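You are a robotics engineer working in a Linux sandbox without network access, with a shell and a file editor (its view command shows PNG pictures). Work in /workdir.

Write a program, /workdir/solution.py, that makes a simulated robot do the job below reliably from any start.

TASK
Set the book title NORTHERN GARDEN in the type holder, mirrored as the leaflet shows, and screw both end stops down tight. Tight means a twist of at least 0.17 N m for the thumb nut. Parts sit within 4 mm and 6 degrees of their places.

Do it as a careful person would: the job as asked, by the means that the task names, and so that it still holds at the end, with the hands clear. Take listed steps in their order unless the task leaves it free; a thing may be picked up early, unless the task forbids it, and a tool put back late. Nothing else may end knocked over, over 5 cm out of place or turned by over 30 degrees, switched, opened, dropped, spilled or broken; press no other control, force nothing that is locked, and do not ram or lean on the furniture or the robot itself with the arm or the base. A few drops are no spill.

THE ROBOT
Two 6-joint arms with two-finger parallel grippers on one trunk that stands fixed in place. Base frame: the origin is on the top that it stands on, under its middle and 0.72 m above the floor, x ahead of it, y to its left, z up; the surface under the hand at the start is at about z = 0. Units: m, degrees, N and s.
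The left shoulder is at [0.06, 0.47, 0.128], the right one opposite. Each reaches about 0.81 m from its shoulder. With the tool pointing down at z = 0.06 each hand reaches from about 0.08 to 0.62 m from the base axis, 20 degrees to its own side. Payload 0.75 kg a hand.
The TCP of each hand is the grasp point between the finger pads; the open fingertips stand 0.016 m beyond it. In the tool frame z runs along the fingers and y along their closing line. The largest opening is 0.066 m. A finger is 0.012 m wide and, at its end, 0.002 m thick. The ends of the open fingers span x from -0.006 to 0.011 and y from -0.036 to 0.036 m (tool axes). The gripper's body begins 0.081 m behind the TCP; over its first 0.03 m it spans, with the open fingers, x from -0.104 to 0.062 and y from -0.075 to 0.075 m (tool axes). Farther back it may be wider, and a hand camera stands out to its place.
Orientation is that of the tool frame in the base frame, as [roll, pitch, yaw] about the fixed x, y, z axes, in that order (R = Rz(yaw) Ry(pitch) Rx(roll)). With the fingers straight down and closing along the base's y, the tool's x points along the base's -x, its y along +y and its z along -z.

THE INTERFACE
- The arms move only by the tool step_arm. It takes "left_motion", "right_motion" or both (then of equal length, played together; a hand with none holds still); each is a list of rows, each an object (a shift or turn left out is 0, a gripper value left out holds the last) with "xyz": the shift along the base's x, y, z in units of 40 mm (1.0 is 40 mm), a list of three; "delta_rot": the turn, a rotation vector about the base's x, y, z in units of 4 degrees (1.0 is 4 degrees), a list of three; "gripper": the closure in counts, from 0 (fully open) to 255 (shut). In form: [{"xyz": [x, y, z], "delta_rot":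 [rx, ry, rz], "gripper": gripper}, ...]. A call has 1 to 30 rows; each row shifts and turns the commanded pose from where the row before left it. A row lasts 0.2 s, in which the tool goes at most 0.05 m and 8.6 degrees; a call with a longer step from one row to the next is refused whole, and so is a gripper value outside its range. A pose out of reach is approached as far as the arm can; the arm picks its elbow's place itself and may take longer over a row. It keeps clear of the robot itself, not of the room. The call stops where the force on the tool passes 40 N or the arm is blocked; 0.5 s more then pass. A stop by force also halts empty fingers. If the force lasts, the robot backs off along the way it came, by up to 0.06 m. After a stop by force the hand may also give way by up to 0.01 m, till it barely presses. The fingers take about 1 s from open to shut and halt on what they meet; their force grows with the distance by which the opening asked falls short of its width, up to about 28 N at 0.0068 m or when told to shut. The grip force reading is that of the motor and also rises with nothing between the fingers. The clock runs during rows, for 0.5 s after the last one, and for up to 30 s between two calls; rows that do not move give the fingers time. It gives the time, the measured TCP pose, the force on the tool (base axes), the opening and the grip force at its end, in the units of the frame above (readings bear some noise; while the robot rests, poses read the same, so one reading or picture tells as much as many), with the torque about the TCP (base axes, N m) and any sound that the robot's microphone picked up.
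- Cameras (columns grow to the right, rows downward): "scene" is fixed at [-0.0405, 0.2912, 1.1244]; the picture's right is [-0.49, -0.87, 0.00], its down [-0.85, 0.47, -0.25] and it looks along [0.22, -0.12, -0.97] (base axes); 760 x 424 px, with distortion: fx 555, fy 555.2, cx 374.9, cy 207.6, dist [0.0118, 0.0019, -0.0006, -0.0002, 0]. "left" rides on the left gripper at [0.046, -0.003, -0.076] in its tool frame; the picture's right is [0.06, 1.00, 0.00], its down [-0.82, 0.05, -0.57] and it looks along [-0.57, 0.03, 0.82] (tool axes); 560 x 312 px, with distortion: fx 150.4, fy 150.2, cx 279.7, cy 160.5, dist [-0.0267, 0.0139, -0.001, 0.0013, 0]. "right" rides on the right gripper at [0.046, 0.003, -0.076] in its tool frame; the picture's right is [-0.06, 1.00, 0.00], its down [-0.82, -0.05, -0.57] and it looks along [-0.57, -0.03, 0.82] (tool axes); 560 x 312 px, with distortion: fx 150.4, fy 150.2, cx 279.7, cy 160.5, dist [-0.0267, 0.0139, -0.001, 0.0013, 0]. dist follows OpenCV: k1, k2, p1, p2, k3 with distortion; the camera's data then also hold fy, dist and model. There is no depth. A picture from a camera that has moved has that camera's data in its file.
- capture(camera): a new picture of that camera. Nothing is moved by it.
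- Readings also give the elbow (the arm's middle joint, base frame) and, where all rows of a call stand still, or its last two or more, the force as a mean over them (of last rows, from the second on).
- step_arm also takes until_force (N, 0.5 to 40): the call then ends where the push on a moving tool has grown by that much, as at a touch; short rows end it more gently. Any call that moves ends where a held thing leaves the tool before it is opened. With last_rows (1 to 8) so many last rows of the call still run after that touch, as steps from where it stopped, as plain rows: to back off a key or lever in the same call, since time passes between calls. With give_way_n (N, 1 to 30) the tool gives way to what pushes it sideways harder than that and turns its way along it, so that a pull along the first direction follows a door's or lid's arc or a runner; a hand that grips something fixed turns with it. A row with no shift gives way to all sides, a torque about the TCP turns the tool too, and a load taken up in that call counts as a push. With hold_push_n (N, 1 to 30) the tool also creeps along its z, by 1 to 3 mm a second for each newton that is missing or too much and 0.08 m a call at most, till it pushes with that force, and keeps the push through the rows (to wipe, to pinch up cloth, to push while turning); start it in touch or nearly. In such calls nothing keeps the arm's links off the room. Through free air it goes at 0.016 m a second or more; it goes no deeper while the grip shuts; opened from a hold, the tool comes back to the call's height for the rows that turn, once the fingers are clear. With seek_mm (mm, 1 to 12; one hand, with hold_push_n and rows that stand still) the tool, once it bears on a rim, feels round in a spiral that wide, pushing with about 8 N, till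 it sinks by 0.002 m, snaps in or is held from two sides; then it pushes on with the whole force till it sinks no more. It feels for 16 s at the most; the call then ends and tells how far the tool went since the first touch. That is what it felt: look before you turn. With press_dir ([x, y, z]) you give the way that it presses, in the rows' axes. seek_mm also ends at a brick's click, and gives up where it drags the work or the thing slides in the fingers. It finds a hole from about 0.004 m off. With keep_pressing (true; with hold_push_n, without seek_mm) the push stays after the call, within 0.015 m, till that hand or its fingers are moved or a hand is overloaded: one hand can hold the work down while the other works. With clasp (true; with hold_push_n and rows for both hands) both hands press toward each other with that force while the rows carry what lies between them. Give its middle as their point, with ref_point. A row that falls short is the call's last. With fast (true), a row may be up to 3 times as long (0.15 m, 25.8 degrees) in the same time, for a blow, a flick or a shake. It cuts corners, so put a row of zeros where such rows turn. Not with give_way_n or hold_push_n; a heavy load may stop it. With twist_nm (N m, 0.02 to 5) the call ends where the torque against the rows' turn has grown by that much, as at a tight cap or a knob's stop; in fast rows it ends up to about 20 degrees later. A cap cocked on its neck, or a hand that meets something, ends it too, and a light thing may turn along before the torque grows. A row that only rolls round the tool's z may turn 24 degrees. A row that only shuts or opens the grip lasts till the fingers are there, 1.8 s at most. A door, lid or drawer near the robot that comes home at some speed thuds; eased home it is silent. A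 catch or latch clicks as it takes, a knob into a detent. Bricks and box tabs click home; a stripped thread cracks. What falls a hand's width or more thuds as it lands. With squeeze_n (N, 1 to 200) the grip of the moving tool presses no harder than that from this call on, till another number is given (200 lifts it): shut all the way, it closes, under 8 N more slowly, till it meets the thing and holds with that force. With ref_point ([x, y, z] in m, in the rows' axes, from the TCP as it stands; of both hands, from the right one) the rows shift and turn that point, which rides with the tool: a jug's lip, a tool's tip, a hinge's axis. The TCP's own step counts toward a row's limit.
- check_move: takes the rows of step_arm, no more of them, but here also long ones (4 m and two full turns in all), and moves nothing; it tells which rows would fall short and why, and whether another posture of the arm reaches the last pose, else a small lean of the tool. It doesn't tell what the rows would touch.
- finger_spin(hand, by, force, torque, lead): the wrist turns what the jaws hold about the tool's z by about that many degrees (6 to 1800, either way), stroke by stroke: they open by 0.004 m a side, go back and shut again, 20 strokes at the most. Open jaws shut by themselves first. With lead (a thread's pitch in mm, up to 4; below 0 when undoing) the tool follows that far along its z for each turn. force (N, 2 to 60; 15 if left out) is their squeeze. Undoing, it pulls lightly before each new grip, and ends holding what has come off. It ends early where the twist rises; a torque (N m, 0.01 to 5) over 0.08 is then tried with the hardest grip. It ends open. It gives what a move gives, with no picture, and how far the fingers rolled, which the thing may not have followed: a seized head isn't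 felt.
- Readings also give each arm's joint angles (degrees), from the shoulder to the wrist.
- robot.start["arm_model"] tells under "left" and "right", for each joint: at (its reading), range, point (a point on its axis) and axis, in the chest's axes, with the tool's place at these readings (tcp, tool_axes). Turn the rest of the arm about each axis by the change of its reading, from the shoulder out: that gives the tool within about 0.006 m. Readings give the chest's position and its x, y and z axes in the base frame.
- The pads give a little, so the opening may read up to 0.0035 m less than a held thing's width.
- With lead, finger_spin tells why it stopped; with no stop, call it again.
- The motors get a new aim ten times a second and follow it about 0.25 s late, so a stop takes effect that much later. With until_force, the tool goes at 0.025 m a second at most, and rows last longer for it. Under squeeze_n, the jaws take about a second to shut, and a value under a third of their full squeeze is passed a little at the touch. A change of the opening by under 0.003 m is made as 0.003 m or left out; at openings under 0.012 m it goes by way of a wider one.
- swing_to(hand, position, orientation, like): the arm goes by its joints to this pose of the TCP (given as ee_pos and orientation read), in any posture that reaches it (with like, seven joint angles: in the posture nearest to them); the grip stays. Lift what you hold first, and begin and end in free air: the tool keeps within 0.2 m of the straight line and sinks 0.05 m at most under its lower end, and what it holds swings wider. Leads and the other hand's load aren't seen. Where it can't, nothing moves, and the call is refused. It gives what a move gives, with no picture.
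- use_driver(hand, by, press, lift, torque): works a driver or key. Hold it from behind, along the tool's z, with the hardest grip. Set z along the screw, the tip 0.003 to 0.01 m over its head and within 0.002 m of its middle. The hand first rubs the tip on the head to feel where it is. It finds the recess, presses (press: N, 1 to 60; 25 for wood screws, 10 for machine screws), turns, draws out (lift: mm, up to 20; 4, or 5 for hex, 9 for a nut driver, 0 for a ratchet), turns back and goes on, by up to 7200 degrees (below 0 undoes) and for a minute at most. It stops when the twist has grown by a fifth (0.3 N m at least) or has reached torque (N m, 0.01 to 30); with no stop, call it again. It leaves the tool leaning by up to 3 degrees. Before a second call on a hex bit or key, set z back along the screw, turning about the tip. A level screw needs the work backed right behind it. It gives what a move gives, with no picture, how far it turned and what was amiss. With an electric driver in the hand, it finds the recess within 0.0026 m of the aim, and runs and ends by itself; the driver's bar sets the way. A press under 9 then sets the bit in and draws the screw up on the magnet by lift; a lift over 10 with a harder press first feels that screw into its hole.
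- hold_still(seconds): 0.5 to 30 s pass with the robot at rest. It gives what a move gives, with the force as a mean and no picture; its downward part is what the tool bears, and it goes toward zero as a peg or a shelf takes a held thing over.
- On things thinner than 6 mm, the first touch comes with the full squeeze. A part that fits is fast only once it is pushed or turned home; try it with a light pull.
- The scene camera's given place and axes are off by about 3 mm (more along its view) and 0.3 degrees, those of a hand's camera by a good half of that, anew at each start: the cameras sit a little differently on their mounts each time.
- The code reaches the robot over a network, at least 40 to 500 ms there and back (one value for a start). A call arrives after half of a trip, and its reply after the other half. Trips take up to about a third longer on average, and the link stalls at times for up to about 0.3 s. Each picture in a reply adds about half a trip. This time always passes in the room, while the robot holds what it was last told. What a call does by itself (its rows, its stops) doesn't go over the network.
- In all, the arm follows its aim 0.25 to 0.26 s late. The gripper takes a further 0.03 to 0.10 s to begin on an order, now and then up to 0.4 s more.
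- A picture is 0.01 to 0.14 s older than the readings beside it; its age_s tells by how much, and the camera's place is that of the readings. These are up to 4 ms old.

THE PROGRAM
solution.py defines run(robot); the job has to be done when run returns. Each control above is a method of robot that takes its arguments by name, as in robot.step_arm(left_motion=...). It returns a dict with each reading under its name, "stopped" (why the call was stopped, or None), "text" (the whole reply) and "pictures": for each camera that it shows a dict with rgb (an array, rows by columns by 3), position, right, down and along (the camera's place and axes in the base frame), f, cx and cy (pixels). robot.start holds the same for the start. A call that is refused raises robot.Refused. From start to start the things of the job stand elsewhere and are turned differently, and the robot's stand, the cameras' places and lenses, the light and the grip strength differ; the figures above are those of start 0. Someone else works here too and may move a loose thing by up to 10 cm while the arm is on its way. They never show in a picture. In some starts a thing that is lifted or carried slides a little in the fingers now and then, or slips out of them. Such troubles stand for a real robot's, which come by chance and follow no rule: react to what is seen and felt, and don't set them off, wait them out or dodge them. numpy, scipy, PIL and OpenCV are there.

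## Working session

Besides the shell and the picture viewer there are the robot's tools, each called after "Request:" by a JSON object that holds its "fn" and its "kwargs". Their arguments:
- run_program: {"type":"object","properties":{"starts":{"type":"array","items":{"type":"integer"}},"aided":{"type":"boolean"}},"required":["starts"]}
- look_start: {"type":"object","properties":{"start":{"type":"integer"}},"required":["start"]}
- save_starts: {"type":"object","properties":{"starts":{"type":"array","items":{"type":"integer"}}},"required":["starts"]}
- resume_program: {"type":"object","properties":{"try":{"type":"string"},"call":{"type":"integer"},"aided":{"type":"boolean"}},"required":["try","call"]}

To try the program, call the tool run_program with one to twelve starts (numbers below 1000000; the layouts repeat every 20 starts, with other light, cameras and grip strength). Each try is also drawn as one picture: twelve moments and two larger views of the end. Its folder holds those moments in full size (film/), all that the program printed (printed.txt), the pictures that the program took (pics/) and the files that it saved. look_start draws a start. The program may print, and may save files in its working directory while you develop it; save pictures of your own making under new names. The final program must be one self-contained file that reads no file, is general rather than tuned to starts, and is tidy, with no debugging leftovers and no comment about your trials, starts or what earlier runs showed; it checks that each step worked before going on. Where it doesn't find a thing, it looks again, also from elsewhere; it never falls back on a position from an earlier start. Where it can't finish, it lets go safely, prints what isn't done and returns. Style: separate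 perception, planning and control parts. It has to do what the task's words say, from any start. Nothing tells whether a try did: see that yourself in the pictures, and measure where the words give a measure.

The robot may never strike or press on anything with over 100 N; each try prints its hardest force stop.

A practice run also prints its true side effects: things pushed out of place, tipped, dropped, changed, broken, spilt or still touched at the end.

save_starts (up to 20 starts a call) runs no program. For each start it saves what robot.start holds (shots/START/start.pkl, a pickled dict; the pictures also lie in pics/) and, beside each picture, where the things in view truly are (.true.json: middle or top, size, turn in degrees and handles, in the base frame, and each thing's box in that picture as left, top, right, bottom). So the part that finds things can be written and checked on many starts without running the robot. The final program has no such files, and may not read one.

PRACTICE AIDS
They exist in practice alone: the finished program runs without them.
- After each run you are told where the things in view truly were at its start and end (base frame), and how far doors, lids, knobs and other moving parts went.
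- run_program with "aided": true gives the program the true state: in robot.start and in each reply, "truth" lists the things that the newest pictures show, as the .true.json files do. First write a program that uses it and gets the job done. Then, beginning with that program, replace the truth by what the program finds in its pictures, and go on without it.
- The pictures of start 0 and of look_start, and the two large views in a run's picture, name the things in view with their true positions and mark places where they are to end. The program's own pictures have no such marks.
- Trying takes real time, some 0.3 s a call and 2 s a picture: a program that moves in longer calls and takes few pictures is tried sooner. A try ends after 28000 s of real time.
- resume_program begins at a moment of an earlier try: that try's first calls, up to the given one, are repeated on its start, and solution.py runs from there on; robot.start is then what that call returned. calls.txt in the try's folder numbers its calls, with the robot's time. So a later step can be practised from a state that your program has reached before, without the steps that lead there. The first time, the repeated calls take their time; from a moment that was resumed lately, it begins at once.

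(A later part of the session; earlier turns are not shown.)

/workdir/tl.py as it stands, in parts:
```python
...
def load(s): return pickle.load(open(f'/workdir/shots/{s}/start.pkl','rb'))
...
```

View /workdir/runs/033_start75/film.png

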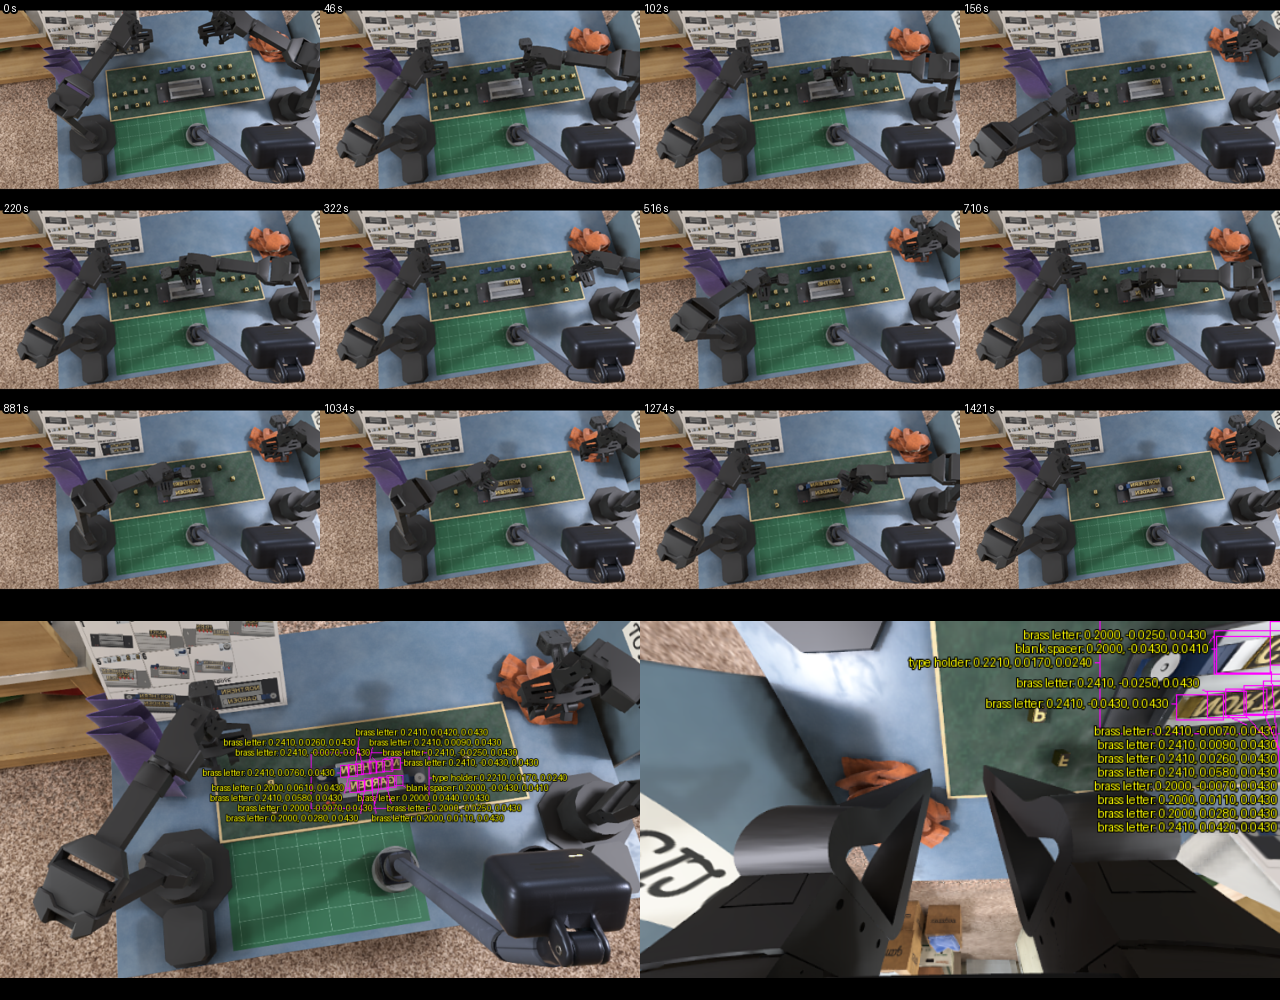

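View /workdir/runs/033_start83/film.png

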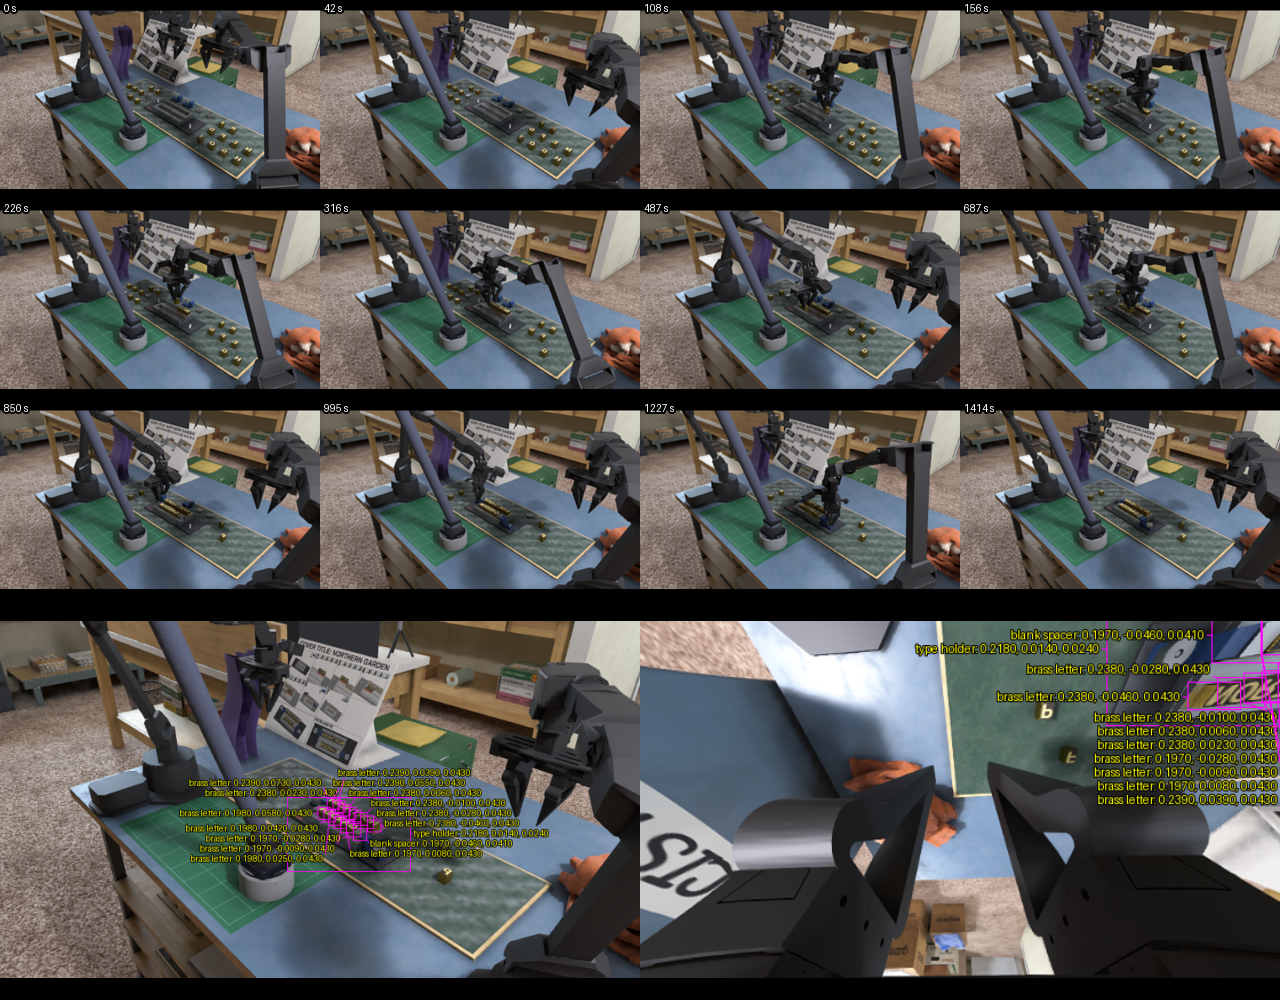

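```bash
cd /workdir && for s in $(seq 74 85); do echo "== $s"; tail -4 runs/033_start$s/printed.txt; ls runs/033_start$s/pics/*.png | tail -4; done
```

```text
== 74
The far nut is down; its twist reads 0.31 N m.
The near nut is down; its twist reads 0.30 N m.
The title is set and both stops are tight.
runs/033_start74/pics/716_right.png
runs/033_start74/pics/730_right.png
runs/033_start74/pics/745_right.png
runs/033_start74/pics/757_right.png
== 75
Trouble with sort 5 of the far row: a part slipped out of the fingers.
The far nut is down; its twist reads 0.36 N m.
The near nut is down; its twist reads 0.30 N m.
The title is set and both stops are tight.
runs/033_start75/pics/706_right.png
runs/033_start75/pics/720_right.png
runs/033_start75/pics/728_right.png
runs/033_start75/pics/740_right.png
== 76
The far nut is down; its twist reads 0.35 N m.
The near nut is down; its twist reads 0.39 N m.
The title is set and both stops are tight.
runs/033_start76/pics/592_right.png
runs/033_start76/pics/611_right.png
runs/033_start76/pics/626_right.png
runs/033_start76/pics/636_right.png
== 77
The far nut is down; its twist reads 0.32 N m.
The near nut is down; its twist reads 0.32 N m.
The title is set and both stops are tight.
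runs/033_start77/pics/592_right.png
runs/033_start77/pics/605_right.png
runs/033_start77/pics/619_right.png
runs/033_start77/pics/627_right.png
== 78
Trouble with sort 2 of the far row: a part is not where it was.
The far nut is down; its twist reads 0.32 N m.
The near nut is down; its twist reads 0.36 N m.
The title is set and both stops are tight.
runs/033_start78/pics/617_right.png
runs/033_start78/pics/627_right.png
runs/033_start78/pics/640_right.png
runs/033_start78/pics/652_right.png
== 79
Trouble with sort 1 of the far row: a part is not where it was.
The far nut is down; its twist reads 0.29 N m.
The near nut is down; its twist reads 0.38 N m.
The title is set and both stops are tight.
runs/033_start79/pics/647_right.png
runs/033_start79/pics/659_right.png
runs/033_start79/pics/673_right.png
runs/033_start79/pics/683_right.png
== 80
Trouble with sort 2 of the near row: a part is not where it was.
The far nut is down; its twist reads 0.28 N m.
The near nut is down; its twist reads 0.30 N m.
The title is set and both stops are tight.
runs/033_start80/pics/651_right.png
runs/033_start80/pics/661_right.png
runs/033_start80/pics/675_right.png
runs/033_start80/pics/682_right.png
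== 81
Trouble with sort 8 of the far row: a part is not where it was.
The far nut is down; its twist reads 0.34 N m.
The near nut is down; its twist reads 0.30 N m.
The title is set and both stops are tight.
runs/033_start81/pics/578_right.png
runs/033_start81/pics/589_right.png
runs/033_start81/pics/599_right.png
runs/033_start81/pics/608_right.png
== 82
The far nut is down; its twist reads 0.30 N m.
The near nut is down; its twist reads 0.33 N m.
The title is set and both stops are tight.
runs/033_start82/pics/641_right.png
runs/033_start82/pics/651_right.png
runs/033_start82/pics/663_right.png
runs/033_start82/pics/676_right.png
== 83
Trouble with sort 4 of the near row: a part slipped out of the fingers.
The far nut is down; its twist reads 0.36 N m.
The near nut is down; its twist reads 0.31 N m.
The title is set and both stops are tight.
runs/033_start83/pics/662_right.png
runs/033_start83/pics/672_right.png
runs/033_start83/pics/683_right.png
runs/033_start83/pics/692_right.png
== 84
The far nut is down; its twist reads 0.31 N m.
The near nut is down; its twist reads 0.30 N m.
The title is set and both stops are tight.
runs/033_start84/pics/629_right.png
runs/033_start84/pics/640_right.png
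runs/033_start84/pics/651_right.png
runs/033_start84/pics/659_right.png
== 85
Trouble with sort 1 of the far row: a part is not where it was.
The far nut is down; its twist reads 0.30 N m.
The near nut is down; its twist reads 0.28 N m.
The title is set and both stops are tight.
runs/033_start85/pics/634_right.png
runs/033_start85/pics/646_right.png
runs/033_start85/pics/660_right.png
runs/033_start85/pics/677_right.png
```

```bash
cd /workdir && cat > /tmp/mont.py <<'E'
import glob, cv2, numpy as np
tiles=[]
for s in range(74,86):
    f=sorted(glob.glob(f'runs/033_start{s}/pics/*_right.png'))[-1]
    im=cv2.imread(f)
    cv2.putText(im,str(s),(5,25),0,0.9,(0,255,255),2)
    tiles.append(cv2.resize(im,(560,312)))
cv2.imwrite('/workdir/end_montage_033.png',np.vstack([np.hstack(tiles[i:i+3]) for i in range(0,12,3)]))
E
python /tmp/mont.py; ls runs/033_start75/film | tail -5
```

```text
07_710s.png
08_881s.png
09_1034s.png
10_1274s.png
11_1421s.png
```

View /workdir/end_montage_033.png

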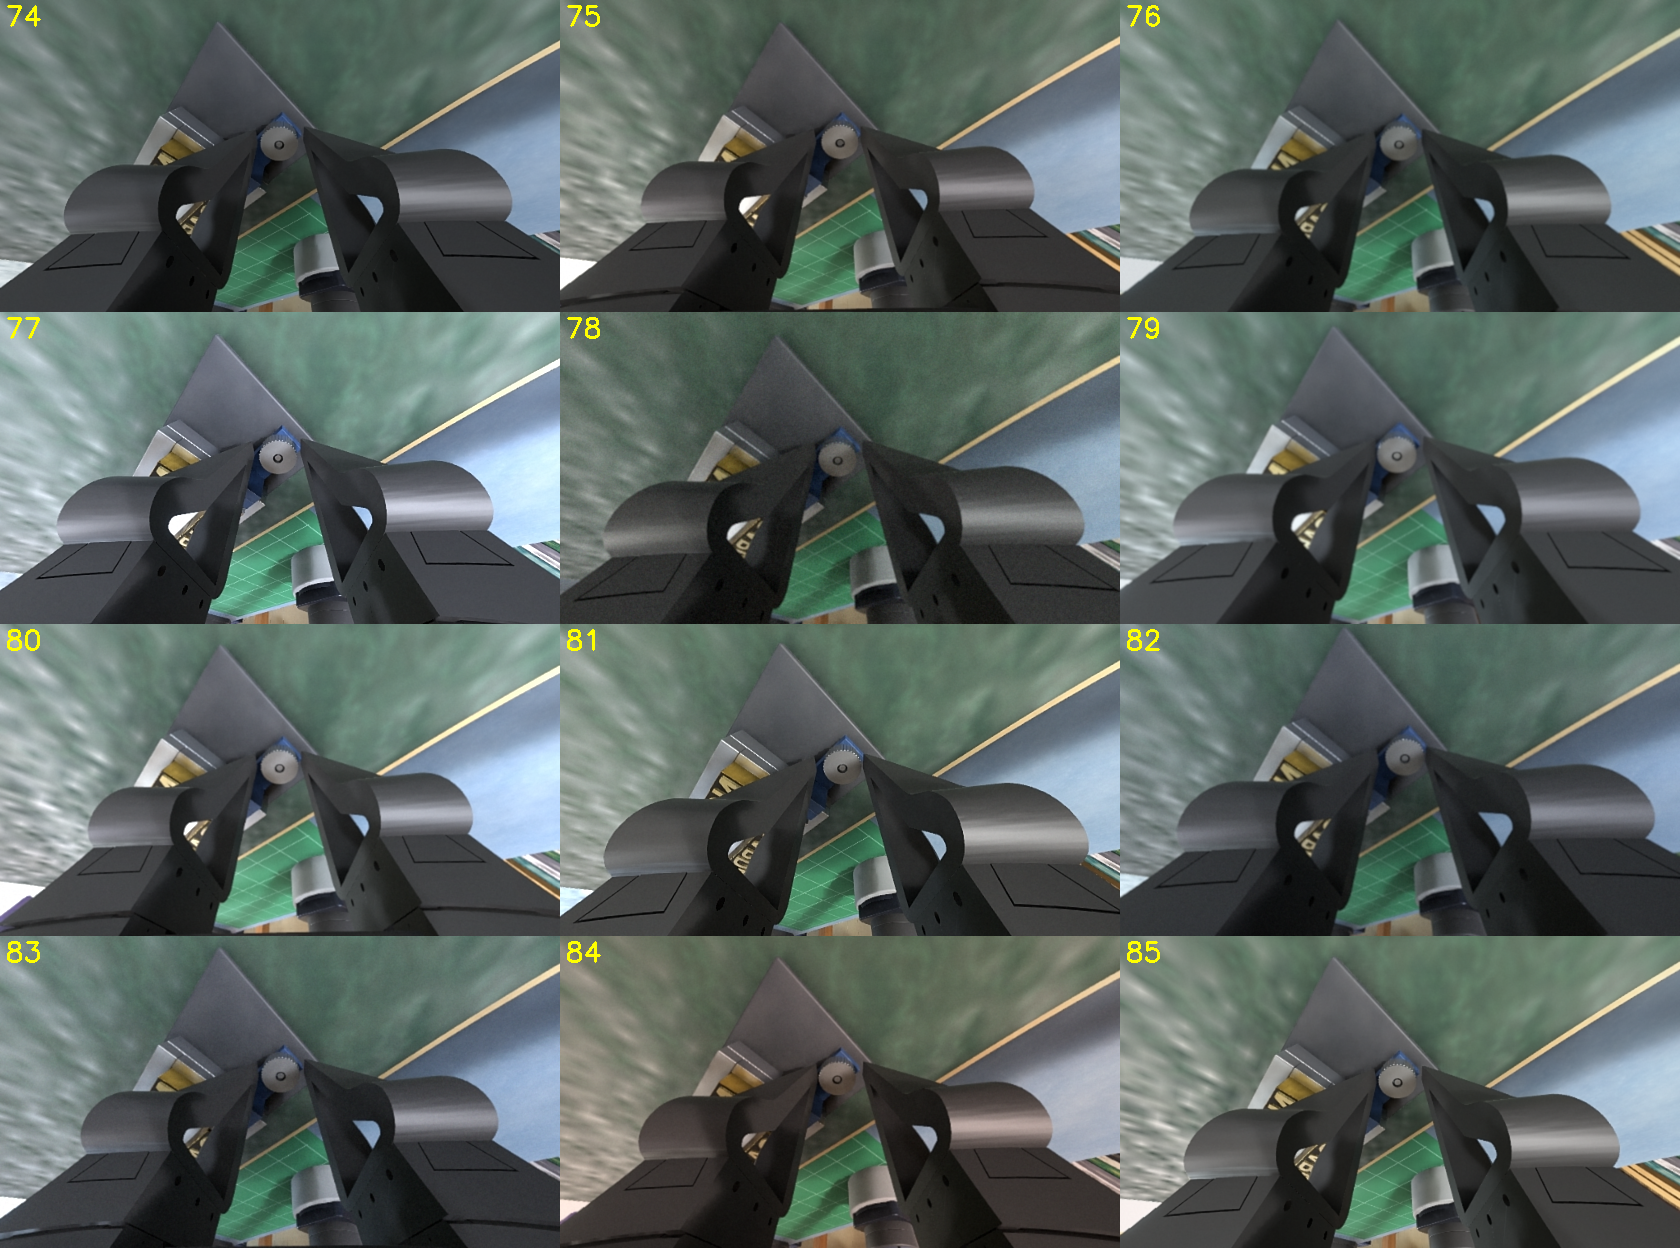

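```bash
cd /workdir && cat > /tmp/mont2.py <<'E'
import glob, json, cv2, numpy as np
tiles=[]
for s in range(74,86):
    f=sorted(glob.glob(f'runs/033_start{s}/film/*.png'))[-1]
    im=cv2.imread(f)
    js=sorted(glob.glob(f'runs/033_start{s}/pics/*_scene.json'))
    h,w=im.shape[:2]
    if js:
        d=json.load(open(js[0]))
        p=np.array([0.22,0.015,0.03])-np.array(d['position'])
        fx=d.get('f',d.get('fx'))
        u=(d['cx']+fx*p@np.array(d['right'])/(p@np.array(d['along'])))*w/760
        v=(d['cy']+fx*p@np.array(d['down'])/(p@np.array(d['along'])))*w/760
    else:
        u,v=w*0.56,h*0.5
    r=w*0.15
    t=cv2.getRectSubPix(im,(int(2*r),int(1.2*r)),(float(u),float(v)))
    t=cv2.resize(t,(560,336),interpolation=cv2.INTER_CUBIC)
    cv2.putText(t,str(s),(5,25),0,0.9,(0,255,255),2)
    tiles.append(t)
cv2.imwrite('/workdir/end_montage_033_scene.png',np.vstack([np.hstack(tiles[i:i+3]) for i in range(0,12,3)]))
E
python /tmp/mont2.py
```

```text
(no output)
```

View /workdir/end_montage_033_scene.png

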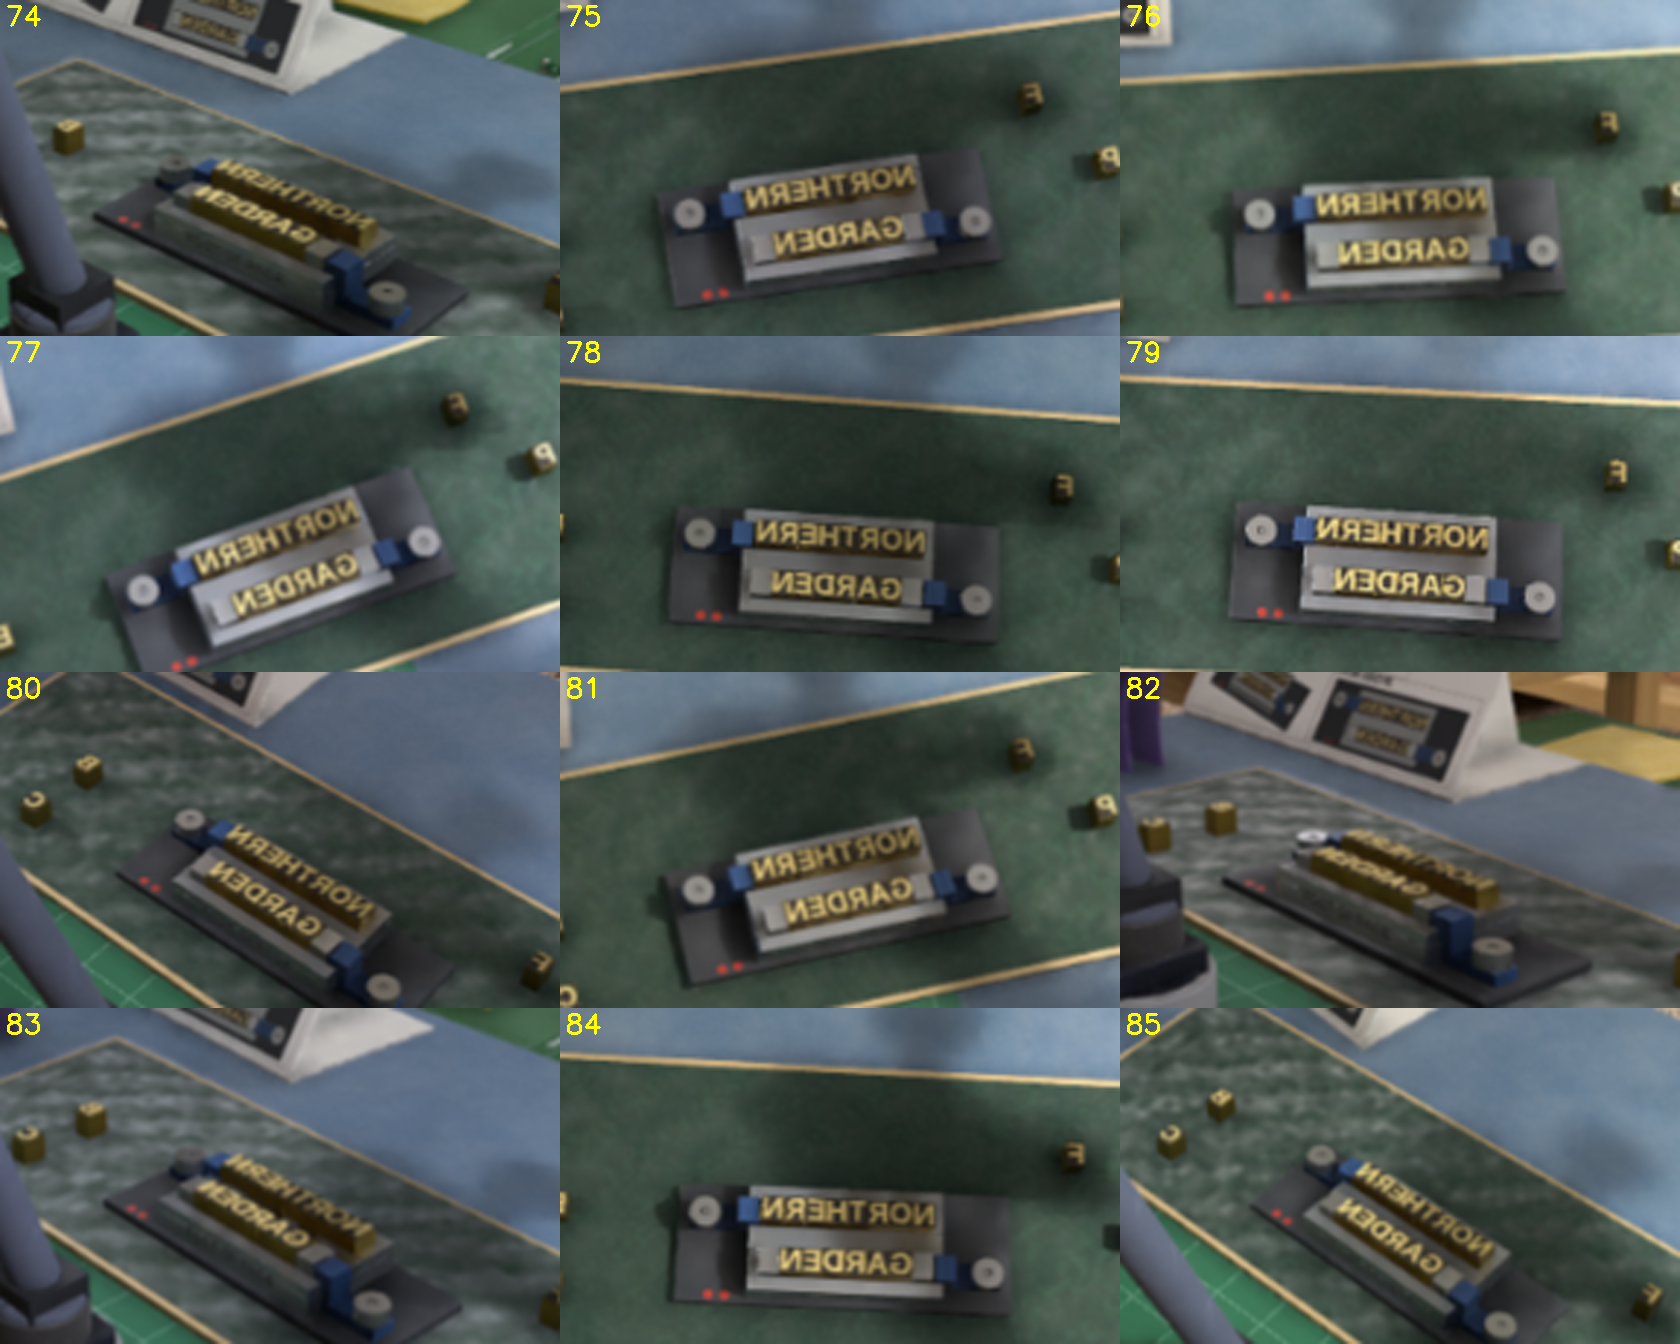

